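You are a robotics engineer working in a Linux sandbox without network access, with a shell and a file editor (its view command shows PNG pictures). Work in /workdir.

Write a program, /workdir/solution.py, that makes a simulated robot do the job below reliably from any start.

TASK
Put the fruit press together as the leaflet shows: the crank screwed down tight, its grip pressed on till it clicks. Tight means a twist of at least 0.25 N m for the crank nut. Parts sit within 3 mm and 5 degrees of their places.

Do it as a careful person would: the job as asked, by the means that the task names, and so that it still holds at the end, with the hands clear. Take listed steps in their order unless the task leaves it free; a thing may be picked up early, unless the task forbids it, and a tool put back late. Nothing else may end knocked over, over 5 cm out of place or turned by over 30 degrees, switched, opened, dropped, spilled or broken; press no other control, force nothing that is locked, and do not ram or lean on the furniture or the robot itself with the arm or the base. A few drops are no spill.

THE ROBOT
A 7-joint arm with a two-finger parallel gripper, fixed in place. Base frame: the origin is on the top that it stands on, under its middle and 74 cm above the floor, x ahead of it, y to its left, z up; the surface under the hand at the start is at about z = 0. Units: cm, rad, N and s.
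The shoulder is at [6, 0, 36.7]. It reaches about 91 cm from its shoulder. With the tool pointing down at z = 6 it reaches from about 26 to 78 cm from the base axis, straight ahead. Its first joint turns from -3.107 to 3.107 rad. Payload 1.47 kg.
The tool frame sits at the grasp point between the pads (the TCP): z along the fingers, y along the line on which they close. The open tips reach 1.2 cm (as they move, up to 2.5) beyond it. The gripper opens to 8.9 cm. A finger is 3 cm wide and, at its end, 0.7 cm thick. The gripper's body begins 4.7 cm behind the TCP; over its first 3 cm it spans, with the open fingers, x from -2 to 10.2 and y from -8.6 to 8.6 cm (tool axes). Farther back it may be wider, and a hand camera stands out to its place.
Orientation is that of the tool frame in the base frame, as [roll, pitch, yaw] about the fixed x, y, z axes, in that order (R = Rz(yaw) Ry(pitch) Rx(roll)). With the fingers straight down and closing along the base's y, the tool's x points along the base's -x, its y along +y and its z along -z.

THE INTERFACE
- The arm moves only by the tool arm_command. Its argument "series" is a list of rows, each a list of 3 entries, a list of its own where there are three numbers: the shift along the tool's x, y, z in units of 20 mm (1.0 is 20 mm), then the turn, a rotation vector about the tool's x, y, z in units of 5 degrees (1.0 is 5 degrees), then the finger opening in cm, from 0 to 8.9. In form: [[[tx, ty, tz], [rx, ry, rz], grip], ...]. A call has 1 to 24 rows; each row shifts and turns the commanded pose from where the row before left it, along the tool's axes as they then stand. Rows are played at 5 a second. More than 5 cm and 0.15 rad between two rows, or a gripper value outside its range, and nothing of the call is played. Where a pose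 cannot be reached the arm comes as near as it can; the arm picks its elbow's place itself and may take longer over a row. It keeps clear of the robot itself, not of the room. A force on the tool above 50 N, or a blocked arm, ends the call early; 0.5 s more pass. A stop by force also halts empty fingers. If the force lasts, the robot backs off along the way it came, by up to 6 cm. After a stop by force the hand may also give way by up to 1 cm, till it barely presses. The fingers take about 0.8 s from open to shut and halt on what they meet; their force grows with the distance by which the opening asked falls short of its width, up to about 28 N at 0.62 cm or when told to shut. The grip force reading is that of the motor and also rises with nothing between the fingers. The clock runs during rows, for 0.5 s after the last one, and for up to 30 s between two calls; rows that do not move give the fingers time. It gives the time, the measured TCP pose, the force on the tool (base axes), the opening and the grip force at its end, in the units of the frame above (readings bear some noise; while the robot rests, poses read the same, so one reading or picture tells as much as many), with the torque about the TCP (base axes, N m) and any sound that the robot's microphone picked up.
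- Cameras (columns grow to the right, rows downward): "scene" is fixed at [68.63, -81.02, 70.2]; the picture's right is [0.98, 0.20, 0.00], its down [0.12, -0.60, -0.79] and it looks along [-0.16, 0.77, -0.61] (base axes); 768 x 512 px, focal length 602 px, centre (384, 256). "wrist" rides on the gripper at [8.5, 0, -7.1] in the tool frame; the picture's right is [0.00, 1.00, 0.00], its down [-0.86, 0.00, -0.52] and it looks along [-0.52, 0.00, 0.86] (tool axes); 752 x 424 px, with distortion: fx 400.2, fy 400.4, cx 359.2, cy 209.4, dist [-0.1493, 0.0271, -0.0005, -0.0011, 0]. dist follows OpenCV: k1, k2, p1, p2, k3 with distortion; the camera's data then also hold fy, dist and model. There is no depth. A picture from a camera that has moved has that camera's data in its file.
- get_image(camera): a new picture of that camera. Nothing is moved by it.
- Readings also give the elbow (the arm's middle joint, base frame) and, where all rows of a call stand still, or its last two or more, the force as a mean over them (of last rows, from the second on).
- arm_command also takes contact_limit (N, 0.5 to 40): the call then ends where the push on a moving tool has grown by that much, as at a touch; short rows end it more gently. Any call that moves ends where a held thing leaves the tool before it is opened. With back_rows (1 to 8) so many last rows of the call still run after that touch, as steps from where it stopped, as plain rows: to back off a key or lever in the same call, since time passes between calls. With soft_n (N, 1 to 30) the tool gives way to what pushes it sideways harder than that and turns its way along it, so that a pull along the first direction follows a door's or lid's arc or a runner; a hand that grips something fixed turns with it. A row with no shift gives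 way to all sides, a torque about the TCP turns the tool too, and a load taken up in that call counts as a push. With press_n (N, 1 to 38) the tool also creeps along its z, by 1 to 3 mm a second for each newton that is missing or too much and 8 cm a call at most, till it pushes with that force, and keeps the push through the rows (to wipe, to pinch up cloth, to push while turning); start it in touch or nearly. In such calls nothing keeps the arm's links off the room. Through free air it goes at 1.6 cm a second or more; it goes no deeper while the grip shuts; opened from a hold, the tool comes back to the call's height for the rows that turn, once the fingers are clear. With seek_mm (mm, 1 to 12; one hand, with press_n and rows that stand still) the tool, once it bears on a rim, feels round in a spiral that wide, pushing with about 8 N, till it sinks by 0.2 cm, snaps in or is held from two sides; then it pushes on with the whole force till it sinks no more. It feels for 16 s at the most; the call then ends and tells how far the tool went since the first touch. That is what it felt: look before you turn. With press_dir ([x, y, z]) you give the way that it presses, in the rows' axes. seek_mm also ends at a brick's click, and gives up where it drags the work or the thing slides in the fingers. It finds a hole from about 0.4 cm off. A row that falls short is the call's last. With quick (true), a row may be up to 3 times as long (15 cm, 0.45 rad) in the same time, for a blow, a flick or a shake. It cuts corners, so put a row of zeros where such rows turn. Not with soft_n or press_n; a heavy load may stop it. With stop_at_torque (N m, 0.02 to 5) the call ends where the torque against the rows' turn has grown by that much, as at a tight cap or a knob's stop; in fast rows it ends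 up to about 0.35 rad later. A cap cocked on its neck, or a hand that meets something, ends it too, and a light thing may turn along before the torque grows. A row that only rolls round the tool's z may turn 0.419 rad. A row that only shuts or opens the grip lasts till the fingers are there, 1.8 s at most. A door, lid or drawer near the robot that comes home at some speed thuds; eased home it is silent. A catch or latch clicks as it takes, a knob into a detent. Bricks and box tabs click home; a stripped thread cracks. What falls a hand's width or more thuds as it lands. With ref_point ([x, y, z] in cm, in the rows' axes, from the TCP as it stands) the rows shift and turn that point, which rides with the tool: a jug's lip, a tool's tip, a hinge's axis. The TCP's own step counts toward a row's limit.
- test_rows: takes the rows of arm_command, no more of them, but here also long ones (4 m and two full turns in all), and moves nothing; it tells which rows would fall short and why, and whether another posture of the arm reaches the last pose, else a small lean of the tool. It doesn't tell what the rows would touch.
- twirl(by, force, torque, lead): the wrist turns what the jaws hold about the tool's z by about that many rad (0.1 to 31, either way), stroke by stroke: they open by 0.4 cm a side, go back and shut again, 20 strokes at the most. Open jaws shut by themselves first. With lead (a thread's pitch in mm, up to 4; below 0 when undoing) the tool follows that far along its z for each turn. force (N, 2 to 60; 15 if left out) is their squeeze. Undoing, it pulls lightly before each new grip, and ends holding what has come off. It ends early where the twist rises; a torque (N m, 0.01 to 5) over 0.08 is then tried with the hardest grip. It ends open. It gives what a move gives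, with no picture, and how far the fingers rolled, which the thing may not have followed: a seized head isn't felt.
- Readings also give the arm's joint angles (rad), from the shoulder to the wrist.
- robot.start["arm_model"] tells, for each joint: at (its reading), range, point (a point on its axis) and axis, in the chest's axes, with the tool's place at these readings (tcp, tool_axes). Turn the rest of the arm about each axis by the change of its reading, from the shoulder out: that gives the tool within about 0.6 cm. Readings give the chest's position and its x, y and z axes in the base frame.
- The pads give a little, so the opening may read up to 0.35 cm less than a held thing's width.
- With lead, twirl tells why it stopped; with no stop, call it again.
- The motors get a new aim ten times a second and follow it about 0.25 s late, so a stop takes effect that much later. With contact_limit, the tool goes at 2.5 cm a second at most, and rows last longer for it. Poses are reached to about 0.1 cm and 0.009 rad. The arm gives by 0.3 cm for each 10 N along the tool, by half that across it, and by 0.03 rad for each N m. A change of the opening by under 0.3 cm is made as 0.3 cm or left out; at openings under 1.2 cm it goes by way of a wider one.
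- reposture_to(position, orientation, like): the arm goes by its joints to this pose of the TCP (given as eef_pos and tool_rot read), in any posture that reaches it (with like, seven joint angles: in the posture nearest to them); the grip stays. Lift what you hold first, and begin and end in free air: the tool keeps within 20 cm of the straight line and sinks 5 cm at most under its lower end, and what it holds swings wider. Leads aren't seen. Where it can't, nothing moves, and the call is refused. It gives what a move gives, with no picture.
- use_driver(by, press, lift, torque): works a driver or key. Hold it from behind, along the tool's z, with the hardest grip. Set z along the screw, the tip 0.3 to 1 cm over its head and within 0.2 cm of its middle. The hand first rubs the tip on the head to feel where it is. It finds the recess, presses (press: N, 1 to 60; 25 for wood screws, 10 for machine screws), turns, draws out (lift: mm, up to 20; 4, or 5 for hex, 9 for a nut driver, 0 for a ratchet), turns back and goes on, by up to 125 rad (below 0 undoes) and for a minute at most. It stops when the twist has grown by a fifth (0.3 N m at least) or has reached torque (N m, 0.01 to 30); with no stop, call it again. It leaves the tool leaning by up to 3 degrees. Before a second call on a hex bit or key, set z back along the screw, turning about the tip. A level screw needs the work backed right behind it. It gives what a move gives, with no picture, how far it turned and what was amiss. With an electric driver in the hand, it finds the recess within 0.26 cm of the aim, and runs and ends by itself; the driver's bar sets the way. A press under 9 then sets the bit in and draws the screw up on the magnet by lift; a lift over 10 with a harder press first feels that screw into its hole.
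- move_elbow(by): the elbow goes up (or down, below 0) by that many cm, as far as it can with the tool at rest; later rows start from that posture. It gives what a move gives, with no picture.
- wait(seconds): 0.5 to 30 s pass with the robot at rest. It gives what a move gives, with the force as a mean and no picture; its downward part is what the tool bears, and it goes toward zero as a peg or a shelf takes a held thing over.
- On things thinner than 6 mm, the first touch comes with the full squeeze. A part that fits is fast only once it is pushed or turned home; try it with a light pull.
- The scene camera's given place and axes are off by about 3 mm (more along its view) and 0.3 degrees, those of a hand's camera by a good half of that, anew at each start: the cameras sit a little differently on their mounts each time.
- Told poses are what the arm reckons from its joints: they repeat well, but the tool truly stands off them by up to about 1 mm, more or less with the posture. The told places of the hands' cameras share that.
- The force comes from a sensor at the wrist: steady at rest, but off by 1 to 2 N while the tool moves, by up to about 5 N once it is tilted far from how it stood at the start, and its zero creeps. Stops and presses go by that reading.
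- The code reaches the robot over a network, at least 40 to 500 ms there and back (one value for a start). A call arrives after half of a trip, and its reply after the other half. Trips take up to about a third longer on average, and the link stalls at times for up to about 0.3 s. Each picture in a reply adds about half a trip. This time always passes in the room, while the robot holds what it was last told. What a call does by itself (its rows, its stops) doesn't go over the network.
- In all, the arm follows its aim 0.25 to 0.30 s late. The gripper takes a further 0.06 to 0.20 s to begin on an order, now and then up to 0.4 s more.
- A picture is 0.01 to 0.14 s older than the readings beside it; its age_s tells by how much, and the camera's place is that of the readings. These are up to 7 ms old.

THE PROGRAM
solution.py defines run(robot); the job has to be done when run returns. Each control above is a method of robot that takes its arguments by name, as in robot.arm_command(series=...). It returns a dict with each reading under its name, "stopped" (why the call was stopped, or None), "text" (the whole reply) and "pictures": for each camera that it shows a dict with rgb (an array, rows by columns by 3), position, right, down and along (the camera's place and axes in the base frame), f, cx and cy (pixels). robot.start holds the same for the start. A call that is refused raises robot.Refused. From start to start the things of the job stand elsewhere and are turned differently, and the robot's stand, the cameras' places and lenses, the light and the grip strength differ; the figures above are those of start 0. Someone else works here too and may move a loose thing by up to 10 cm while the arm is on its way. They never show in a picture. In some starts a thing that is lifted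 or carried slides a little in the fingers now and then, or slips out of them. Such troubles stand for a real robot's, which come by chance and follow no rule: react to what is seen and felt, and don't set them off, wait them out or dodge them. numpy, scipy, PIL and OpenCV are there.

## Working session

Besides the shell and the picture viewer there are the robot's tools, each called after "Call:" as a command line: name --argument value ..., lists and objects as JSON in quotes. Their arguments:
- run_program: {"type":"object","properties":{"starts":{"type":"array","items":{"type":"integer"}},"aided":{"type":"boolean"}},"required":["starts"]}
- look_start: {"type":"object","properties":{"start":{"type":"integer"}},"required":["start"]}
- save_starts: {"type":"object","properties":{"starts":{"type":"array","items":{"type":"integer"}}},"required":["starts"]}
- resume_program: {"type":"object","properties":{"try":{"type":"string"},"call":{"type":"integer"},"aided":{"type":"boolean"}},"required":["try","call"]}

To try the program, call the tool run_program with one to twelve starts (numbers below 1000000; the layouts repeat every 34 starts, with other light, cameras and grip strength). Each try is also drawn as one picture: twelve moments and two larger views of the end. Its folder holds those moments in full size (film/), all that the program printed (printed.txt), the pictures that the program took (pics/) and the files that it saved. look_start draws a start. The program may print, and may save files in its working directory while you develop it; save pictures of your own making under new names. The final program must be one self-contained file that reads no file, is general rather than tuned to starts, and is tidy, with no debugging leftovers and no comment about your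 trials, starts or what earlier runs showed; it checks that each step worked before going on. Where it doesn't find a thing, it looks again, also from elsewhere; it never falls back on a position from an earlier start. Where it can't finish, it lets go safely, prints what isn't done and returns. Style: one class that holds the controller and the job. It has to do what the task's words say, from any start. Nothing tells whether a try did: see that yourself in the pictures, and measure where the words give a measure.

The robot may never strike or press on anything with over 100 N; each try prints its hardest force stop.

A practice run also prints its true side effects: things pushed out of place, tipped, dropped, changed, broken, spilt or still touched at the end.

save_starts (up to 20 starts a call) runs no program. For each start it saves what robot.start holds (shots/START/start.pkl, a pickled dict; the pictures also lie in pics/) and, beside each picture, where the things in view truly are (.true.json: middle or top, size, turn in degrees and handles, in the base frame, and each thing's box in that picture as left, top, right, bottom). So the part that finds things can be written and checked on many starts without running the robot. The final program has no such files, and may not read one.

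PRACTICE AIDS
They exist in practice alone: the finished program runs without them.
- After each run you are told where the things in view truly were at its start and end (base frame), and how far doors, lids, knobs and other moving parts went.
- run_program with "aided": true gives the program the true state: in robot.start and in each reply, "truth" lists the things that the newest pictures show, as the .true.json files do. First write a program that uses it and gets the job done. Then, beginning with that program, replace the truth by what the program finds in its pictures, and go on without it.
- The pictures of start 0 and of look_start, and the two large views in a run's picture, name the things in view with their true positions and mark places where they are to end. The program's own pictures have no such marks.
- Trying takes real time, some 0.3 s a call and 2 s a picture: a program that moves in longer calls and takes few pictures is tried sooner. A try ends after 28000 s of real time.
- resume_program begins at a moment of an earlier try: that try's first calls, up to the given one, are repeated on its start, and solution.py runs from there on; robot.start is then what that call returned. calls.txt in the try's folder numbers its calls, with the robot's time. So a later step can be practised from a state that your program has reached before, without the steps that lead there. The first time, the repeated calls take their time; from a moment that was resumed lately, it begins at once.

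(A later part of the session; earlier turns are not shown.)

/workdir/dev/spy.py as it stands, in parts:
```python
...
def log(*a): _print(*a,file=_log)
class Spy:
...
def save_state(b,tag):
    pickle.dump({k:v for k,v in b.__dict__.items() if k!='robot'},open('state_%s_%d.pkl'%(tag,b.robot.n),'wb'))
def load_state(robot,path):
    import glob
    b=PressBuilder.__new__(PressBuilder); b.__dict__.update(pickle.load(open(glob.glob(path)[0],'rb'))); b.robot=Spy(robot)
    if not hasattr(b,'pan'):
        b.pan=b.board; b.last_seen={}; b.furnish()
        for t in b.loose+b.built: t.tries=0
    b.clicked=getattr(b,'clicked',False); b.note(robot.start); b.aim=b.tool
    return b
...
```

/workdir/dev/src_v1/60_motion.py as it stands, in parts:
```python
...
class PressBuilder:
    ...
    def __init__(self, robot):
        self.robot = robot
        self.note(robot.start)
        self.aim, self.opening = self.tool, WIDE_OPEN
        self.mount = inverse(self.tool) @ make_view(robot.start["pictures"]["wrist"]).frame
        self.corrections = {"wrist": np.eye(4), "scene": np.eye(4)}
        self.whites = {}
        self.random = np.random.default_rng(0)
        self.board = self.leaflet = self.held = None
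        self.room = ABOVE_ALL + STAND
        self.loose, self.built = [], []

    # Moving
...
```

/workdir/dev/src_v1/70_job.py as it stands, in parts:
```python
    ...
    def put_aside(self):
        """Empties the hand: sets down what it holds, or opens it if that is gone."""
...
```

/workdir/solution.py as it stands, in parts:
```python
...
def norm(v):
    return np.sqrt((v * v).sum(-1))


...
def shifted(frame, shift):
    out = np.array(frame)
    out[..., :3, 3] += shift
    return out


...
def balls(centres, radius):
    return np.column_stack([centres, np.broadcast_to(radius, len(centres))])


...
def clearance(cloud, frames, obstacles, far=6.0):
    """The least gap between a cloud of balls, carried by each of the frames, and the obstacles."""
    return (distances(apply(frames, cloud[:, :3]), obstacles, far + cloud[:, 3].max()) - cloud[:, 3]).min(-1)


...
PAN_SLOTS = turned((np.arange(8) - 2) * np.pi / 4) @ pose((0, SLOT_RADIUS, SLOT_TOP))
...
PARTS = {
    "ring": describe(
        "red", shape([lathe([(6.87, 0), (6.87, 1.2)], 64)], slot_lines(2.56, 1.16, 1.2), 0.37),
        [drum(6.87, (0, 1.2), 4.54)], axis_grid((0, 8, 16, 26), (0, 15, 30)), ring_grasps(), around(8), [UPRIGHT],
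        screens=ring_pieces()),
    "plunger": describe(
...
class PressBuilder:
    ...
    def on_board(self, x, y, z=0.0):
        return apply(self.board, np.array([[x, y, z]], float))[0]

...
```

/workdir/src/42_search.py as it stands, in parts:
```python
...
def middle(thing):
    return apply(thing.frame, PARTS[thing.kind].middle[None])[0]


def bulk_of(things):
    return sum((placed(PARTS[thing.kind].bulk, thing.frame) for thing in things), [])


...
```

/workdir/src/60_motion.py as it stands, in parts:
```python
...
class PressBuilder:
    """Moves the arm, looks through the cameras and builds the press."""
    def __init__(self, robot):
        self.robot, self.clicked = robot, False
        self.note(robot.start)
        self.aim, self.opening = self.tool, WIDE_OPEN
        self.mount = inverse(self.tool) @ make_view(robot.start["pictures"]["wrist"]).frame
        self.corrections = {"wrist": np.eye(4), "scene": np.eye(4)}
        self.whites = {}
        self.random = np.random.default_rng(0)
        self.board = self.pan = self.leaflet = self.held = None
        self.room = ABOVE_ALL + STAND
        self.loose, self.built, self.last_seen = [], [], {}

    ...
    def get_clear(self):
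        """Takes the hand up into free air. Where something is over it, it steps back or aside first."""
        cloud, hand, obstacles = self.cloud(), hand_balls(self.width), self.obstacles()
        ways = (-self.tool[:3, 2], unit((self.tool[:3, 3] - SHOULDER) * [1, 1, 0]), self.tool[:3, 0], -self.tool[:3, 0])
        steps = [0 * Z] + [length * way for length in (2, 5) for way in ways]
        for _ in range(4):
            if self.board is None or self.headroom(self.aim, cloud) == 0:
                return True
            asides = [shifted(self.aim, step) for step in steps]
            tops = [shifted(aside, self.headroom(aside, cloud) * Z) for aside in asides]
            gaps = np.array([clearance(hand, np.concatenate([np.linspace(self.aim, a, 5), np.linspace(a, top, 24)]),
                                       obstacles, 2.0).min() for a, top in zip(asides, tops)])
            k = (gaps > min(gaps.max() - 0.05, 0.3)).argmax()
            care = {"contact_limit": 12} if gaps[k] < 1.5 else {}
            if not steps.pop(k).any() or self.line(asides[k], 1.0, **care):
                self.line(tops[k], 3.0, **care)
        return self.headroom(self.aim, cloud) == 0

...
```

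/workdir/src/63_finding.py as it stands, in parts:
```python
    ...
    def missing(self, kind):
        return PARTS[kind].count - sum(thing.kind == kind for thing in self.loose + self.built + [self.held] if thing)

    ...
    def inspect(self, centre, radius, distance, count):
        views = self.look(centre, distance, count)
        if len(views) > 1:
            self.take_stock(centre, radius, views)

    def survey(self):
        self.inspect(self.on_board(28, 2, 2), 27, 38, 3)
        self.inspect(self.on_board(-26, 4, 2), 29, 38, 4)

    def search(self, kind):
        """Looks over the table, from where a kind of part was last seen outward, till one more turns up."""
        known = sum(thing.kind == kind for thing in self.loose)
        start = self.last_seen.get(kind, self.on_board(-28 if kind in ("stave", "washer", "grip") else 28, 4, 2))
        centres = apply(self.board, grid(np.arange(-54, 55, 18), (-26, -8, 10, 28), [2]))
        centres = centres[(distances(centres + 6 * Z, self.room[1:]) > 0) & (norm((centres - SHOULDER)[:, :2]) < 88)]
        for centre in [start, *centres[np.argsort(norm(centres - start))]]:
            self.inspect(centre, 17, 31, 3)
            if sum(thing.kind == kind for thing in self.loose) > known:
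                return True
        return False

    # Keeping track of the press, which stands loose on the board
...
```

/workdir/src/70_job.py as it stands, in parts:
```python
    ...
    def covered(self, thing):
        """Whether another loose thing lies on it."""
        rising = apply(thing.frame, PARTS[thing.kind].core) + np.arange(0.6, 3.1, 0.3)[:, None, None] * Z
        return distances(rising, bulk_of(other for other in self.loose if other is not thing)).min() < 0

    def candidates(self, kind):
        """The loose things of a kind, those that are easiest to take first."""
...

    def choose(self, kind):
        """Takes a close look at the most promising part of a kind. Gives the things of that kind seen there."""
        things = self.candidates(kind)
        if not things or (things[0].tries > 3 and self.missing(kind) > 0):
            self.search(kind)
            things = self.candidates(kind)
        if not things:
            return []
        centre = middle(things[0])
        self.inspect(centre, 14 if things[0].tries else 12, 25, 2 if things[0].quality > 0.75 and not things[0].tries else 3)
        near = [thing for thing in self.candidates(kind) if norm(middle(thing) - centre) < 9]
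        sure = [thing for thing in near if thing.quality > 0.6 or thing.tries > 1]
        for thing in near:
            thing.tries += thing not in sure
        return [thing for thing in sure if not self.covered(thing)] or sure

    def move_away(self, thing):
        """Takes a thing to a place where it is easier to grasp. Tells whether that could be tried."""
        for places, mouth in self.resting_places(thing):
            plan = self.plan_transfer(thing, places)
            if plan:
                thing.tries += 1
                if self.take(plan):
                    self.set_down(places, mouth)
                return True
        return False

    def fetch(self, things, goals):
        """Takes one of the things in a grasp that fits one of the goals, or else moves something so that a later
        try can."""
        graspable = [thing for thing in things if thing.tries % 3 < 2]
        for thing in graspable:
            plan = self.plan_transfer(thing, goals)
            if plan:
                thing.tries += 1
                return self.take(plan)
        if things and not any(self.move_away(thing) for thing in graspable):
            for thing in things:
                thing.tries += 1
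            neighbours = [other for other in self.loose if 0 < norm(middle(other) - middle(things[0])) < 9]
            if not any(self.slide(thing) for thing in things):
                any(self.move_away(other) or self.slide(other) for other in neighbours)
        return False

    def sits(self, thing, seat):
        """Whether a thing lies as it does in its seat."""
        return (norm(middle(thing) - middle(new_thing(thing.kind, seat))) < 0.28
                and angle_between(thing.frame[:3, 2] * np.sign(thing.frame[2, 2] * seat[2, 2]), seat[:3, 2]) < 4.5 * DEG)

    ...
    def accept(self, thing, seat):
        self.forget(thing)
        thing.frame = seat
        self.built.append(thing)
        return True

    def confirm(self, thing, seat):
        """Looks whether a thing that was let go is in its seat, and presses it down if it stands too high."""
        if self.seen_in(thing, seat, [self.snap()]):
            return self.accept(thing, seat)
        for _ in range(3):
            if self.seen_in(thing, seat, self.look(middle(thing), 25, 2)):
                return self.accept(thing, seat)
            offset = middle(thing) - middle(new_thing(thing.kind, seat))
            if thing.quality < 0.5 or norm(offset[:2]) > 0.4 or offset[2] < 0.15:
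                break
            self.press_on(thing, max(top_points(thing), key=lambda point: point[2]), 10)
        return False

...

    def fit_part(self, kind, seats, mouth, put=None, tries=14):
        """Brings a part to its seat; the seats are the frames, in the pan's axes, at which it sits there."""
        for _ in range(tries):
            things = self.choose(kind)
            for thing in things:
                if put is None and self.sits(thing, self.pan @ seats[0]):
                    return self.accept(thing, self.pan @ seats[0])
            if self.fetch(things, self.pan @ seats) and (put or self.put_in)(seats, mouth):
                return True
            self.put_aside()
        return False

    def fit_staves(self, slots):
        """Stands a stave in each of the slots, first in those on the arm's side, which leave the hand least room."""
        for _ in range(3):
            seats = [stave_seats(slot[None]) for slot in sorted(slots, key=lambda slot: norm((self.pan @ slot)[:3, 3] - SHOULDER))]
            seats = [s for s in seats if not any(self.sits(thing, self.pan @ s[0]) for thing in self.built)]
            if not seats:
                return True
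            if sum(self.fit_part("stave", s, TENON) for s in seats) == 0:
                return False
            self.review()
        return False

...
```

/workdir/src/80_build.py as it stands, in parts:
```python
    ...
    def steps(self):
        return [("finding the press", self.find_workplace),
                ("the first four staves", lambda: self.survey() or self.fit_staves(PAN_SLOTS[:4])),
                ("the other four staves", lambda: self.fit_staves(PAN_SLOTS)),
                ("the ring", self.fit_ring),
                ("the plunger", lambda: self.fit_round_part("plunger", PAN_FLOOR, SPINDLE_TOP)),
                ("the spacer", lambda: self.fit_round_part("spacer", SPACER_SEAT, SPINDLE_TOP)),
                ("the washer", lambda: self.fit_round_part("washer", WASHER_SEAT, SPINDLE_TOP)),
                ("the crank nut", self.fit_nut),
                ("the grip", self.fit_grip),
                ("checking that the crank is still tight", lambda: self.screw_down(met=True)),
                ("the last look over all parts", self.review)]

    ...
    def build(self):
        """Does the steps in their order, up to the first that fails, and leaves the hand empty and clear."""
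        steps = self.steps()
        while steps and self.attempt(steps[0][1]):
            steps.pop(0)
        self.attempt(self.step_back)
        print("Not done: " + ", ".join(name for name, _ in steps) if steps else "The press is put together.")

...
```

Call:
run_program --starts '[0,1,2,3,5,6]'

```text
start 0: the program crashed; ended at 164 s after 93 calls; force stops 0; side effects: none; picture: runs/028_start0/film.png
truly, at the start (base frame, cm): oak stave middle [24.8, 49.9, 0.5], turned 177.0 degrees; oak stave middle [19.4, 35.4, 1.9], turned 139.0 degrees; oak stave middle [28.9, 23.7, 3.4], turned -135.0 degrees; oak stave middle [33.0, 20.2, 1.9], turned -134.0 degrees; oak stave middle [32.1, 20.4, 3.3], turned 168.0 degrees; oak stave middle [26.1, 27.1, 3.3], turned -159.0 degrees; oak stave middle [25.7, 15.6, 1.9], turned -114.0 degrees; oak stave middle [42.0, 18.1, 1.9], turned 131.0 degrees; slotted ring middle [52.6, -22.9, 2.0], turned -173.0 degrees; pressing plunger middle [76.9, -23.9, 7.0], turned -109.0 degrees; spacer block middle [61.2, -35.1, 2.9], turned -76.0 degrees; thrust washer middle [26.7, 7.1, 1.8], turned 158.0 degrees; crank nut middle [69.3, -12.6, 2.7], turned 47.0 degrees; crank grip middle [17.6, 13.1, 2.6], turned 149.0 degrees; press pan middle [41.5, -0.9, 11.1], turned -45.0 degrees; fruit press board middle [44.2, 1.8, 1.6], turned -45.0 degrees
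truly, at the end (base frame, cm): oak stave middle [24.8, 49.9, 0.5], turned 177.0 degrees; oak stave middle [42.4, 5.5, 10.2], turned -180.0 degrees; oak stave middle [28.7, 23.9, 3.4], turned -135.0 degrees; oak stave middle [33.0, 20.2, 1.9], turned -134.0 degrees; oak stave middle [32.1, 20.4, 3.3], turned 168.0 degrees; oak stave middle [25.9, 27.3, 3.3], turned -158.0 degrees; oak stave middle [25.7, 15.6, 1.9], turned -114.0 degrees; oak stave middle [42.0, 18.1, 1.9], turned 131.0 degrees; slotted ring middle [52.6, -22.9, 2.0], turned -173.0 degrees; pressing plunger middle [76.9, -23.9, 7.0], turned -109.0 degrees; spacer block middle [61.2, -35.1, 2.9], turned -76.0 degrees; thrust washer middle [26.7, 7.1, 1.8], turned 158.0 degrees; crank nut middle [69.3, -12.6, 2.7], turned 47.0 degrees; crank grip middle [17.6, 13.1, 2.6], turned 149.0 degrees; press pan middle [41.5, -0.9, 11.1], turned -45.0 degrees; fruit press board middle [44.2, 1.8, 1.6], turned -45.0 degrees
Traceback (most recent call last):
  File "solution.py", line 2344, in run
    b=PressBuilder(Spy(robot)); b.build(); save_state(b,'end'); log('END',b.robot.n,b.robot.clock,[t.kind for t in b.built])
                                ~~~~~~~^^
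  File "solution.py", line 2237, in build
    while steps and self.attempt(steps[0][1]):
                    ~~~~~~~~~~~~^^^^^^^^^^^^^
  File "solution.py", line 2337, in attempt
    _k[0]+=1; save_state(b,'s%d'%_k[0]); log('=== STEP',_k[0],'call',b.robot.n,'clock',b.robot.clock); return _attempt(b,step)
                                                                                                              ~~~~~~~~^^^^^^^^
  File "solution.py", line 2229, in attempt
    return step()
  File "solution.py", line 2213, in <lambda>
    ("the first four staves", lambda: self.survey() or self.fit_staves(PAN_SLOTS[:4])),
                                                       ~~~~~~~~~~~~~~~^^^^^^^^^^^^^^^
  File "solution.py", line 2035, in fit_staves
    if sum(self.fit_part("stave", s, TENON) for s in seats) == 0:
       ~~~^^^^^^^^^^^^^^^^^^^^^^^^^^^^^^^^^^^^^^^^^^^^^^^^^
  File "solution.py", line 2035, in <genexpr>
    if sum(self.fit_part("stave", s, TENON) for s in seats) == 0:
           ~~~~~~~~~~~~~^^^^^^^^^^^^^^^^^^^
  File "solution.py", line 2289, in g
    try: out=f(b,*a,**k)
             ~^^^^^^^^^^
  File "solution.py", line 2019, in fit_part
    things = self.choose(kind)
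  File "solution.py", line 2341, in choose
    save_state(b,'c_'+kind); return _choose(b,kind)
                                    ~~~~~~~^^^^^^^^
  File "solution.py", line 1946, in choose
    thing.tries += thing not in sure
                   ^^^^^^^^^^^^^^^^^
ValueError: The truth value of an array with more than one element is ambiguous. Use a.any() or a.all()

start 1: the program crashed; ended at 161 s after 100 calls; force stops 0; side effects: none; picture: runs/028_start1/film.png
truly, at the start (base frame, cm): oak stave middle [28.9, 30.4, 3.6], turned -41.0 degrees; oak stave middle [29.1, 17.9, 3.6], turned 140.0 degrees; oak stave middle [25.9, 39.8, 1.9], turned -112.0 degrees; oak stave middle [19.9, 38.7, 5.3], turned -128.0 degrees; oak stave middle [13.4, 29.8, 1.9], turned 135.0 degrees; oak stave middle [22.6, 31.0, 1.9], turned -126.0 degrees; oak stave middle [38.3, 14.2, 1.9], turned 35.0 degrees; oak stave middle [53.4, 18.2, 5.3], turned 46.0 degrees; slotted ring middle [54.5, -18.4, 2.0], turned -45.0 degrees; pressing plunger middle [76.9, -21.0, 7.0], turned 22.0 degrees; spacer block middle [63.9, -26.3, 2.9], turned 51.0 degrees; thrust washer middle [15.8, 8.6, 1.8], turned -32.0 degrees; crank nut middle [60.7, -9.0, 2.7], turned 126.0 degrees; crank grip middle [29.2, 9.3, 2.6], turned 154.0 degrees; press pan middle [41.5, -0.9, 11.1], turned -45.0 degrees; fruit press board middle [44.2, 1.8, 1.6], turned -45.0 degrees
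truly, at the end (base frame, cm): oak stave middle [28.9, 30.4, 3.6], turned -41.0 degrees; oak stave middle [29.1, 17.9, 3.6], turned 140.0 degrees; oak stave middle [25.9, 39.8, 1.9], turned -112.0 degrees; oak stave middle [19.9, 38.7, 5.3], turned -128.0 degrees; oak stave middle [13.4, 29.8, 1.9], turned 135.0 degrees; oak stave middle [22.6, 31.0, 1.9], turned -126.0 degrees; oak stave middle [38.3, 14.2, 1.9], turned 35.0 degrees; oak stave middle [42.4, 5.5, 10.2], turned 0.0 degrees; slotted ring middle [54.5, -18.4, 2.0], turned -45.0 degrees; pressing plunger middle [76.9, -21.0, 7.0], turned 22.0 degrees; spacer block middle [63.9, -26.3, 2.9], turned 51.0 degrees; thrust washer middle [15.8, 8.6, 1.8], turned -32.0 degrees; crank nut middle [60.7, -9.0, 2.7], turned 126.0 degrees; crank grip middle [29.2, 9.3, 2.6], turned 154.0 degrees; glazed planter middle [8.5, 72.1, 8.5], turned -45.0 degrees
Traceback (most recent call last):
  File "solution.py", line 2344, in run
    b=PressBuilder(Spy(robot)); b.build(); save_state(b,'end'); log('END',b.robot.n,b.robot.clock,[t.kind for t in b.built])
                                ~~~~~~~^^
  File "solution.py", line 2237, in build
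    while steps and self.attempt(steps[0][1]):
                    ~~~~~~~~~~~~^^^^^^^^^^^^^
  File "solution.py", line 2337, in attempt
    _k[0]+=1; save_state(b,'s%d'%_k[0]); log('=== STEP',_k[0],'call',b.robot.n,'clock',b.robot.clock); return _attempt(b,step)
                                                                                                              ~~~~~~~~^^^^^^^^
  File "solution.py", line 2229, in attempt
    return step()
  File "solution.py", line 2213, in <lambda>
    ("the first four staves", lambda: self.survey() or self.fit_staves(PAN_SLOTS[:4])),
                                                       ~~~~~~~~~~~~~~~^^^^^^^^^^^^^^^
  File "solution.py", line 2035, in fit_staves
    if sum(self.fit_part("stave", s, TENON) for s in seats) == 0:
       ~~~^^^^^^^^^^^^^^^^^^^^^^^^^^^^^^^^^^^^^^^^^^^^^^^^^
  File "solution.py", line 2035, in <genexpr>
    if sum(self.fit_part("stave", s, TENON) for s in seats) == 0:
           ~~~~~~~~~~~~~^^^^^^^^^^^^^^^^^^^
  File "solution.py", line 2289, in g
    try: out=f(b,*a,**k)
             ~^^^^^^^^^^
  File "solution.py", line 2019, in fit_part
    things = self.choose(kind)
  File "solution.py", line 2341, in choose
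    save_state(b,'c_'+kind); return _choose(b,kind)
                                    ~~~~~~~^^^^^^^^
  File "solution.py", line 1946, in choose
    thing.tries += thing not in sure
                   ^^^^^^^^^^^^^^^^^
ValueError: The truth value of an array with more than one element is ambiguous. Use a.any() or a.all()

start 2: the program crashed; ended at 122 s after 59 calls; force stops 0; side effects: none; picture: runs/028_start2/film.png
truly, at the start (base frame, cm): oak stave middle [22.3, 26.1, 4.6], turned 138.0 degrees; oak stave middle [28.0, 41.9, 5.3], turned 139.0 degrees; oak stave middle [32.7, 20.5, 1.9], turned -130.0 degrees; oak stave middle [36.4, 32.7, 1.8], turned -105.0 degrees; oak stave middle [33.2, 9.1, 1.9], turned 109.0 degrees; oak stave middle [20.7, 25.4, 3.6], turned -44.0 degrees; oak stave middle [33.1, 37.4, 1.5], turned -109.0 degrees; oak stave middle [56.7, 18.4, 5.3], turned 19.0 degrees; slotted ring middle [52.0, -16.1, 2.0], turned -46.0 degrees; pressing plunger middle [83.1, -22.1, 6.6], turned 142.0 degrees; spacer block middle [61.4, -33.1, 2.9], turned -119.0 degrees; thrust washer middle [25.4, 4.6, 1.8], turned -29.0 degrees; crank nut middle [62.7, -5.2, 2.7], turned -62.0 degrees; crank grip middle [17.6, 14.7, 2.6], turned 119.0 degrees; press pan middle [41.5, -0.9, 11.1], turned -45.0 degrees; fruit press board middle [44.2, 1.8, 1.6], turned -45.0 degrees
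truly, at the end (base frame, cm): oak stave middle [22.3, 26.1, 4.6], turned 138.0 degrees; oak stave middle [28.0, 41.9, 5.3], turned 139.0 degrees; oak stave middle [32.7, 20.5, 1.9], turned -130.0 degrees; oak stave middle [36.4, 32.7, 1.8], turned -105.0 degrees; oak stave middle [33.2, 9.1, 1.9], turned 109.0 degrees; oak stave middle [20.7, 25.4, 3.6], turned -44.0 degrees; oak stave middle [33.1, 37.4, 1.5], turned -109.0 degrees; oak stave middle [56.7, 18.4, 5.3], turned 19.0 degrees; slotted ring middle [52.0, -16.1, 2.0], turned -46.0 degrees; pressing plunger middle [83.1, -22.1, 6.6], turned 142.0 degrees; spacer block middle [61.4, -33.1, 2.9], turned -119.0 degrees; thrust washer middle [25.4, 4.6, 1.8], turned -29.0 degrees; crank nut middle [62.7, -5.2, 2.7], turned -62.0 degrees; crank grip middle [17.6, 14.7, 2.6], turned 119.0 degrees; glazed planter middle [8.5, 72.1, 8.5], turned -45.0 degrees
Traceback (most recent call last):
  File "solution.py", line 2344, in run
    b=PressBuilder(Spy(robot)); b.build(); save_state(b,'end'); log('END',b.robot.n,b.robot.clock,[t.kind for t in b.built])
                                ~~~~~~~^^
  File "solution.py", line 2237, in build
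    while steps and self.attempt(steps[0][1]):
                    ~~~~~~~~~~~~^^^^^^^^^^^^^
  File "solution.py", line 2337, in attempt
    _k[0]+=1; save_state(b,'s%d'%_k[0]); log('=== STEP',_k[0],'call',b.robot.n,'clock',b.robot.clock); return _attempt(b,step)
                                                                                                              ~~~~~~~~^^^^^^^^
  File "solution.py", line 2229, in attempt
    return step()
  File "solution.py", line 2213, in <lambda>
    ("the first four staves", lambda: self.survey() or self.fit_staves(PAN_SLOTS[:4])),
                                                       ~~~~~~~~~~~~~~~^^^^^^^^^^^^^^^
  File "solution.py", line 2035, in fit_staves
    if sum(self.fit_part("stave", s, TENON) for s in seats) == 0:
       ~~~^^^^^^^^^^^^^^^^^^^^^^^^^^^^^^^^^^^^^^^^^^^^^^^^^
  File "solution.py", line 2035, in <genexpr>
    if sum(self.fit_part("stave", s, TENON) for s in seats) == 0:
           ~~~~~~~~~~~~~^^^^^^^^^^^^^^^^^^^
  File "solution.py", line 2289, in g
    try: out=f(b,*a,**k)
             ~^^^^^^^^^^
  File "solution.py", line 2019, in fit_part
    things = self.choose(kind)
  File "solution.py", line 2341, in choose
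    save_state(b,'c_'+kind); return _choose(b,kind)
                                    ~~~~~~~^^^^^^^^
  File "solution.py", line 1946, in choose
    thing.tries += thing not in sure
                   ^^^^^^^^^^^^^^^^^
ValueError: The truth value of an array with more than one element is ambiguous. Use a.any() or a.all()

start 3: the program crashed; ended at 110 s after 65 calls; force stops 0; side effects: none; picture: runs/028_start3/film.png
truly, at the start (base frame, cm): oak stave middle [42.0, 53.2, 1.6], turned -18.0 degrees; oak stave middle [29.8, 28.7, 1.9], turned -174.0 degrees; oak stave middle [34.1, 51.9, 1.9], turned 93.0 degrees; oak stave middle [27.7, 45.6, 1.9], turned -166.0 degrees; oak stave middle [30.8, 39.7, 6.7], turned 29.0 degrees; oak stave middle [39.9, 36.6, 1.9], turned -177.0 degrees; oak stave middle [48.4, 40.0, 1.9], turned -166.0 degrees; oak stave middle [52.8, 32.0, 5.3], turned -107.0 degrees; slotted ring middle [22.9, -8.5, 2.0], turned 96.0 degrees; pressing plunger middle [35.5, -27.2, 7.0], turned -52.0 degrees; spacer block middle [21.5, -23.4, 2.9], turned 25.0 degrees; thrust washer middle [23.6, 33.4, 1.8], turned 136.0 degrees; crank nut middle [45.2, 2.3, 2.7], turned -116.0 degrees; crank grip middle [23.6, 27.9, 2.6], turned 114.0 degrees; press pan middle [28.7, 10.0, 11.1], turned -90.0 degrees; fruit press board middle [32.5, 10.0, 1.6], turned -90.0 degrees
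truly, at the end (base frame, cm): oak stave middle [42.0, 53.2, 1.6], turned -18.0 degrees; oak stave middle [29.8, 28.7, 1.9], turned -174.0 degrees; oak stave middle [34.1, 51.9, 1.9], turned 93.0 degrees; oak stave middle [27.7, 45.6, 1.9], turned -166.0 degrees; oak stave middle [30.8, 39.7, 6.7], turned 29.0 degrees; oak stave middle [39.9, 36.6, 1.9], turned -177.0 degrees; oak stave middle [48.4, 40.0, 1.9], turned -166.0 degrees; oak stave middle [52.8, 32.0, 5.3], turned -107.0 degrees; slotted ring middle [22.9, -8.5, 2.0], turned 96.0 degrees; pressing plunger middle [35.5, -27.2, 7.0], turned -52.0 degrees; spacer block middle [21.5, -23.4, 2.9], turned 25.0 degrees; thrust washer middle [23.6, 33.4, 1.8], turned 136.0 degrees; crank nut middle [45.2, 2.3, 2.7], turned -116.0 degrees; crank grip middle [23.6, 27.9, 2.6], turned 114.0 degrees; press pan middle [28.7, 10.0, 11.1], turned -90.0 degrees; fruit press board middle [32.5, 10.0, 1.6], turned -90.0 degrees
Traceback (most recent call last):
  File "solution.py", line 2344, in run
    b=PressBuilder(Spy(robot)); b.build(); save_state(b,'end'); log('END',b.robot.n,b.robot.clock,[t.kind for t in b.built])
                                ~~~~~~~^^
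  File "solution.py", line 2237, in build
    while steps and self.attempt(steps[0][1]):
                    ~~~~~~~~~~~~^^^^^^^^^^^^^
  File "solution.py", line 2337, in attempt
    _k[0]+=1; save_state(b,'s%d'%_k[0]); log('=== STEP',_k[0],'call',b.robot.n,'clock',b.robot.clock); return _attempt(b,step)
                                                                                                              ~~~~~~~~^^^^^^^^
  File "solution.py", line 2229, in attempt
    return step()
  File "solution.py", line 2213, in <lambda>
    ("the first four staves", lambda: self.survey() or self.fit_staves(PAN_SLOTS[:4])),
                                                       ~~~~~~~~~~~~~~~^^^^^^^^^^^^^^^
  File "solution.py", line 2035, in fit_staves
    if sum(self.fit_part("stave", s, TENON) for s in seats) == 0:
       ~~~^^^^^^^^^^^^^^^^^^^^^^^^^^^^^^^^^^^^^^^^^^^^^^^^^
  File "solution.py", line 2035, in <genexpr>
    if sum(self.fit_part("stave", s, TENON) for s in seats) == 0:
           ~~~~~~~~~~~~~^^^^^^^^^^^^^^^^^^^
  File "solution.py", line 2289, in g
    try: out=f(b,*a,**k)
             ~^^^^^^^^^^
  File "solution.py", line 2019, in fit_part
    things = self.choose(kind)
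  File "solution.py", line 2341, in choose
    save_state(b,'c_'+kind); return _choose(b,kind)
                                    ~~~~~~~^^^^^^^^
  File "solution.py", line 1946, in choose
    thing.tries += thing not in sure
                   ^^^^^^^^^^^^^^^^^
ValueError: The truth value of an array with more than one element is ambiguous. Use a.any() or a.all()

start 5: the program crashed; ended at 129 s after 64 calls; force stops 0; side effects: none; picture: runs/028_start5/film.png
truly, at the start (base frame, cm): oak stave middle [40.2, 0.2, 6.7], turned 25.0 degrees; oak stave middle [29.8, -9.7, 1.9], turned 168.0 degrees; oak stave middle [37.6, -5.9, 1.9], turned 178.0 degrees; oak stave middle [28.5, -22.3, 1.9], turned 155.0 degrees; oak stave middle [54.9, -2.2, 0.5], turned 93.0 degrees; oak stave middle [38.3, 6.3, 1.9], turned -89.0 degrees; oak stave middle [47.2, 4.4, 1.9], turned -156.0 degrees; oak stave middle [47.8, -16.8, 1.9], turned 167.0 degrees; slotted ring middle [25.5, -56.5, 2.0], turned -90.0 degrees; pressing plunger middle [44.1, -72.0, 7.0], turned -90.0 degrees; spacer block middle [20.1, -68.0, 2.9], turned 17.0 degrees; thrust washer middle [19.9, -11.2, 1.8], turned 1.0 degrees; crank nut middle [37.5, -58.6, 2.7], turned 97.0 degrees; crank grip middle [19.2, -21.0, 2.6], turned -124.0 degrees; press pan middle [28.7, -35.0, 11.1], turned -90.0 degrees; fruit press board middle [32.5, -35.0, 1.6], turned -90.0 degrees
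truly, at the end (base frame, cm): oak stave middle [40.2, 0.2, 6.7], turned 25.0 degrees; oak stave middle [29.8, -9.7, 1.9], turned 168.0 degrees; oak stave middle [37.6, -5.9, 1.9], turned 178.0 degrees; oak stave middle [28.5, -22.3, 1.9], turned 155.0 degrees; oak stave middle [54.9, -2.2, 0.5], turned 93.0 degrees; oak stave middle [38.3, 6.3, 1.9], turned -89.0 degrees; oak stave middle [47.2, 4.4, 1.9], turned -156.0 degrees; oak stave middle [47.8, -16.8, 1.9], turned 167.0 degrees; slotted ring middle [25.5, -56.5, 2.0], turned -90.0 degrees; pressing plunger middle [44.1, -72.0, 7.0], turned -90.0 degrees; spacer block middle [20.1, -68.0, 2.9], turned 17.0 degrees; thrust washer middle [19.9, -11.2, 1.8], turned 1.0 degrees; crank nut middle [37.5, -58.6, 2.7], turned 97.0 degrees; crank grip middle [19.2, -21.0, 2.6], turned -124.0 degrees; glazed planter middle [57.0, 40.0, 8.5], turned -90.0 degrees; fruit press board middle [32.5, -35.0, 1.6], turned -90.0 degrees
Traceback (most recent call last):
  File "solution.py", line 2344, in run
    b=PressBuilder(Spy(robot)); b.build(); save_state(b,'end'); log('END',b.robot.n,b.robot.clock,[t.kind for t in b.built])
                                ~~~~~~~^^
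  File "solution.py", line 2237, in build
    while steps and self.attempt(steps[0][1]):
                    ~~~~~~~~~~~~^^^^^^^^^^^^^
  File "solution.py", line 2337, in attempt
    _k[0]+=1; save_state(b,'s%d'%_k[0]); log('=== STEP',_k[0],'call',b.robot.n,'clock',b.robot.clock); return _attempt(b,step)
                                                                                                              ~~~~~~~~^^^^^^^^
  File "solution.py", line 2229, in attempt
    return step()
  File "solution.py", line 2213, in <lambda>
    ("the first four staves", lambda: self.survey() or self.fit_staves(PAN_SLOTS[:4])),
                                                       ~~~~~~~~~~~~~~~^^^^^^^^^^^^^^^
  File "solution.py", line 2035, in fit_staves
    if sum(self.fit_part("stave", s, TENON) for s in seats) == 0:
       ~~~^^^^^^^^^^^^^^^^^^^^^^^^^^^^^^^^^^^^^^^^^^^^^^^^^
  File "solution.py", line 2035, in <genexpr>
    if sum(self.fit_part("stave", s, TENON) for s in seats) == 0:
           ~~~~~~~~~~~~~^^^^^^^^^^^^^^^^^^^
  File "solution.py", line 2289, in g
    try: out=f(b,*a,**k)
             ~^^^^^^^^^^
  File "solution.py", line 2019, in fit_part
    things = self.choose(kind)
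  File "solution.py", line 2341, in choose
    save_state(b,'c_'+kind); return _choose(b,kind)
                                    ~~~~~~~^^^^^^^^
  File "solution.py", line 1946, in choose
    thing.tries += thing not in sure
                   ^^^^^^^^^^^^^^^^^
ValueError: The truth value of an array with more than one element is ambiguous. Use a.any() or a.all()

start 6: the program crashed; ended at 204 s after 128 calls; force stops 0; side effects: none; picture: runs/028_start6/film.png
truly, at the start (base frame, cm): oak stave middle [67.1, 25.1, 2.9], turned 133.0 degrees; oak stave middle [78.8, 24.3, 2.0], turned -66.0 degrees; oak stave middle [72.5, 19.6, 1.9], turned -48.0 degrees; oak stave middle [56.7, 14.6, 1.9], turned 129.0 degrees; oak stave middle [66.5, 24.1, 1.9], turned 148.0 degrees; oak stave middle [77.7, 16.1, 3.6], turned 143.0 degrees; oak stave middle [73.2, 7.4, 6.7], turned -168.0 degrees; oak stave middle [68.9, -3.6, 5.3], turned 45.0 degrees; slotted ring middle [24.0, -12.0, 2.0], turned -135.0 degrees; pressing plunger middle [22.6, -28.9, 7.0], turned -49.0 degrees; spacer block middle [11.4, -16.2, 2.9], turned 17.0 degrees; thrust washer middle [37.5, 17.4, 0.4], turned -55.0 degrees; crank nut middle [32.6, -31.4, 2.7], turned 34.0 degrees; crank grip middle [46.5, 22.1, 2.6], turned 126.0 degrees; fruit press leaflet middle [45.6, -39.3, 13.3], turned -136.0 degrees; press pan middle [41.5, 0.9, 11.1], turned -135.0 degrees
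truly, at the end (base frame, cm): oak stave middle [67.1, 25.1, 2.9], turned 133.0 degrees; oak stave middle [78.8, 24.3, 2.0], turned -66.0 degrees; oak stave middle [72.5, 19.6, 1.9], turned -48.0 degrees; oak stave middle [56.7, 14.6, 1.9], turned 129.0 degrees; oak stave middle [66.5, 24.1, 1.9], turned 148.0 degrees; oak stave middle [77.7, 16.1, 3.6], turned 143.0 degrees; oak stave middle [38.5, -3.9, 10.2], turned 135.0 degrees; oak stave middle [42.5, -5.5, 10.2], turned 180.0 degrees; slotted ring middle [24.0, -12.0, 2.0], turned -135.0 degrees; pressing plunger middle [22.6, -28.9, 7.0], turned -48.0 degrees; spacer block middle [11.4, -16.2, 2.9], turned 17.0 degrees; thrust washer middle [37.5, 17.4, 0.4], turned -55.0 degrees; crank nut middle [32.6, -31.4, 2.7], turned 34.0 degrees; crank grip middle [46.5, 22.1, 2.6], turned 126.0 degrees; press pan middle [41.5, 0.9, 11.1], turned -135.0 degrees; fruit press board middle [44.2, -1.8, 1.6], turned -135.0 degrees
solution.py:877: RuntimeWarning: overflow encountered in multiply
  view.maps[key] = np.stack([np.uint8(np.minimum(4 * gap, 255)) for gap in gaps])
Traceback (most recent call last):
  File "solution.py", line 2344, in run
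    b=PressBuilder(Spy(robot)); b.build(); save_state(b,'end'); log('END',b.robot.n,b.robot.clock,[t.kind for t in b.built])
                                ~~~~~~~^^
  File "solution.py", line 2237, in build
    while steps and self.attempt(steps[0][1]):
                    ~~~~~~~~~~~~^^^^^^^^^^^^^
  File "solution.py", line 2337, in attempt
    _k[0]+=1; save_state(b,'s%d'%_k[0]); log('=== STEP',_k[0],'call',b.robot.n,'clock',b.robot.clock); return _attempt(b,step)
                                                                                                              ~~~~~~~~^^^^^^^^
  File "solution.py", line 2229, in attempt
    return step()
  File "solution.py", line 2213, in <lambda>
    ("the first four staves", lambda: self.survey() or self.fit_staves(PAN_SLOTS[:4])),
                                                       ~~~~~~~~~~~~~~~^^^^^^^^^^^^^^^
  File "solution.py", line 2035, in fit_staves
    if sum(self.fit_part("stave", s, TENON) for s in seats) == 0:
       ~~~^^^^^^^^^^^^^^^^^^^^^^^^^^^^^^^^^^^^^^^^^^^^^^^^^
  File "solution.py", line 2035, in <genexpr>
    if sum(self.fit_part("stave", s, TENON) for s in seats) == 0:
           ~~~~~~~~~~~~~^^^^^^^^^^^^^^^^^^^
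  File "solution.py", line 2289, in g
    try: out=f(b,*a,**k)
             ~^^^^^^^^^^
  File "solution.py", line 2019, in fit_part
    things = self.choose(kind)
  File "solution.py", line 2341, in choose
    save_state(b,'c_'+kind); return _choose(b,kind)
                                    ~~~~~~~^^^^^^^^
  File "solution.py", line 1946, in choose
    thing.tries += thing not in sure
                   ^^^^^^^^^^^^^^^^^
ValueError: The truth value of an array with more than one element is ambiguous. Use a.any() or a.all()
```

```bash
cd /workdir && python3 - <<'E'
p='/workdir/src/70_job.py'; s=open(p).read()
a=s.index("    def choose(self"); b=s.index("    def move_away")
s=s[:a]+'''    def choose(self, kind, wanted=None):
        """Takes a close look at the most promising part of a kind. Gives the things of that kind seen there."""
        things = self.candidates(kind)
        if self.missing(kind) > (self.unseen.get(kind, 0) if things and things[0].tries < 4 else 0):
            self.search(kind)
            things = self.candidates(kind)
        if not things:
            return []
        first = wanted or things[0]
        centre = middle(first)
        self.inspect(centre, 14 if first.tries else 12, 25, 2 if first.quality > 0.75 and not first.tries else 3)
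        self.unseen[kind] = min(self.missing(kind), self.unseen.get(kind, 0))
        sure = []
        for thing in self.candidates(kind):
            if norm(middle(thing) - centre) < (2 if wanted else 9):
                if thing.quality > 0.6 or thing.tries > 1:
                    sure.append(thing)
                else:
                    thing.tries += 1
        return [thing for thing in sure if not self.covered(thing)] or sure

    def blocker(self, kind, seat):
        """A loose thing that lies in a part's seat or over it, or None."""
        way = shifted(seat + np.zeros((24, 1, 1)), np.arange(24)[:, None] * 0.7 * Z)
        cloud = balls(np.vstack([PARTS[kind].skin, PARTS[kind].core]), 0)
        return next((thing for thing in self.loose if clearance(cloud, way, bulk_of([thing])).min() < 0.05), None)

'''+s[b:]
s=s.replace('''    def fetch(self, things, goals):
        """Takes one of the things in a grasp that fits one of the goals, or else moves something so that a later
        try can."""''','''    def fetch(self, things, goals):
        """Takes one of the things in a grasp that fits one of the goals. If there is none, it moves something so
        that a later try can."""''')
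a=s.index("    def fit_part("); b=s.index("    def fit_staves")
s=s[:a]+'''    def fit_part(self, kind, seats, mouth, put=None, tries=14):
        """Brings a part to its seat; the seats are the frames, in the pan's axes, at which it sits there."""
        for _ in range(tries):
            blocker = self.blocker(kind, self.pan @ seats[0])
            things = self.choose(blocker.kind, blocker) if blocker else self.choose(kind)
            if things and things[0].kind != kind:
                self.fetch(things, seats[:0])
            elif things and put is None and self.sits(things[0], self.pan @ seats[0]):
                return self.accept(things[0], self.pan @ seats[0])
            elif blocker is self.blocker(kind, self.pan @ seats[0]) or self.blocker(kind, self.pan @ seats[0]) is None:
                if self.fetch(things, self.pan @ seats) and (put or self.put_in)(seats, mouth):
                    return True
            self.put_aside()
        return False

'''+s[b:]
s=s.replace('''            elif blocker is self.blocker(kind, self.pan @ seats[0]) or self.blocker(kind, self.pan @ seats[0]) is None:
                if self.fetch(things, self.pan @ seats) and (put or self.put_in)(seats, mouth):
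                    return True
''','''            elif blocker or not self.blocker(kind, self.pan @ seats[0]):
                if self.fetch(things, self.pan @ seats) and (put or self.put_in)(seats, mouth):
                    return True
''')
s=s.replace('''        for _ in range(3):
            seats = [stave_seats''','''        for _ in range(4):
            seats = [stave_seats''')
open(p,'w').write(s)
p='/workdir/src/63_finding.py'; s=open(p).read()
s=s.replace('''        self.inspect(self.on_board(-26, 4, 2), 29, 38, 4)
''','''        self.inspect(self.on_board(-26, 4, 2), 29, 38, 4)
        self.unseen = {kind: self.missing(kind) for kind in PARTS}
''')
s=s.replace('''            if sum(thing.kind == kind for thing in self.loose) > known:
                return True
        return False
''','''            if sum(thing.kind == kind for thing in self.loose) > known:
                break
        self.unseen[kind] = self.missing(kind)
''')
open(p,'w').write(s)
p='/workdir/src/60_motion.py'; s=open(p).read()
s=s.replace("self.loose, self.built, self.last_seen = [], [], {}","self.loose, self.built = [], []\n        self.last_seen, self.unseen = {}, {}")
open(p,'w').write(s)
p='/workdir/src/42_search.py'; s=open(p).read()
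s=s.replace("np.uint8(np.minimum(4 * gap, 255))","np.uint8(4 * np.minimum(gap, 63))")
open(p,'w').write(s)
p='/workdir/src/80_build.py'; s=open(p).read()
s=s.replace('''        return [("finding the press", self.find_workplace),
                ("the first four staves", lambda: self.survey() or self.fit_staves(PAN_SLOTS[:4])),''','''        return [("finding the press", self.find_workplace),
                ("finding the parts", self.survey),
                ("the first four staves", lambda: self.fit_staves(PAN_SLOTS[:4])),''')
open(p,'w').write(s)
p='/workdir/src/63_finding.py'; s=open(p).read()
s=s.replace("for kind in PARTS}\n","for kind in PARTS}\n        return True\n")
open(p,'w').write(s)
p='/workdir/dev/spy.py'; s=open(p).read()
s=s.replace("    b.clicked=getattr","    b.unseen=getattr(b,'unseen',{}); b.clicked=getattr")
open(p,'w').write(s)
E
cat > dev/all.py <<'E'
import traceback,warnings
warnings.showwarning=lambda m,c,f,l,*a,**k: log('WARNING',m,l)
_attempt=PressBuilder.attempt
def attempt(b,step):
    b.step=getattr(b,'step',-1)+1; save_state(b,'s%d'%b.step); log('=== STEP',b.step,'call',b.robot.n,'clock',b.robot.clock)
    for k in range(2):
        try: return _attempt(b,step)
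        except Exception: log('CRASH',traceback.format_exc())
    return False
PressBuilder.attempt=attempt
_choose=PressBuilder.choose
def choose(b,kind,*a):
    save_state(b,'c_'+kind); return _choose(b,kind,*a)
PressBuilder.choose=choose
def finish(b):
    b.build(); save_state(b,'end'); log('END',b.robot.n,b.robot.clock,[t.kind for t in b.built])
def run(robot): finish(PressBuilder(Spy(robot)))
def go_on(robot,path):
    b=load_state(robot,'/workdir/runs/'+path); k=b.step-(1 if '/state_s' in path else 0); first=b.step; b.step-=1
    steps=PressBuilder.steps; PressBuilder.steps=lambda s: steps(s)[first:]
    finish(b)
E
./build.sh spy.py all.py; python3 -m pyflakes solution.py 2>/dev/null | head; grep -n " in self.loose\| in self.built" solution.py | grep -v "for " | head
```

```text
2373 solution.py
```

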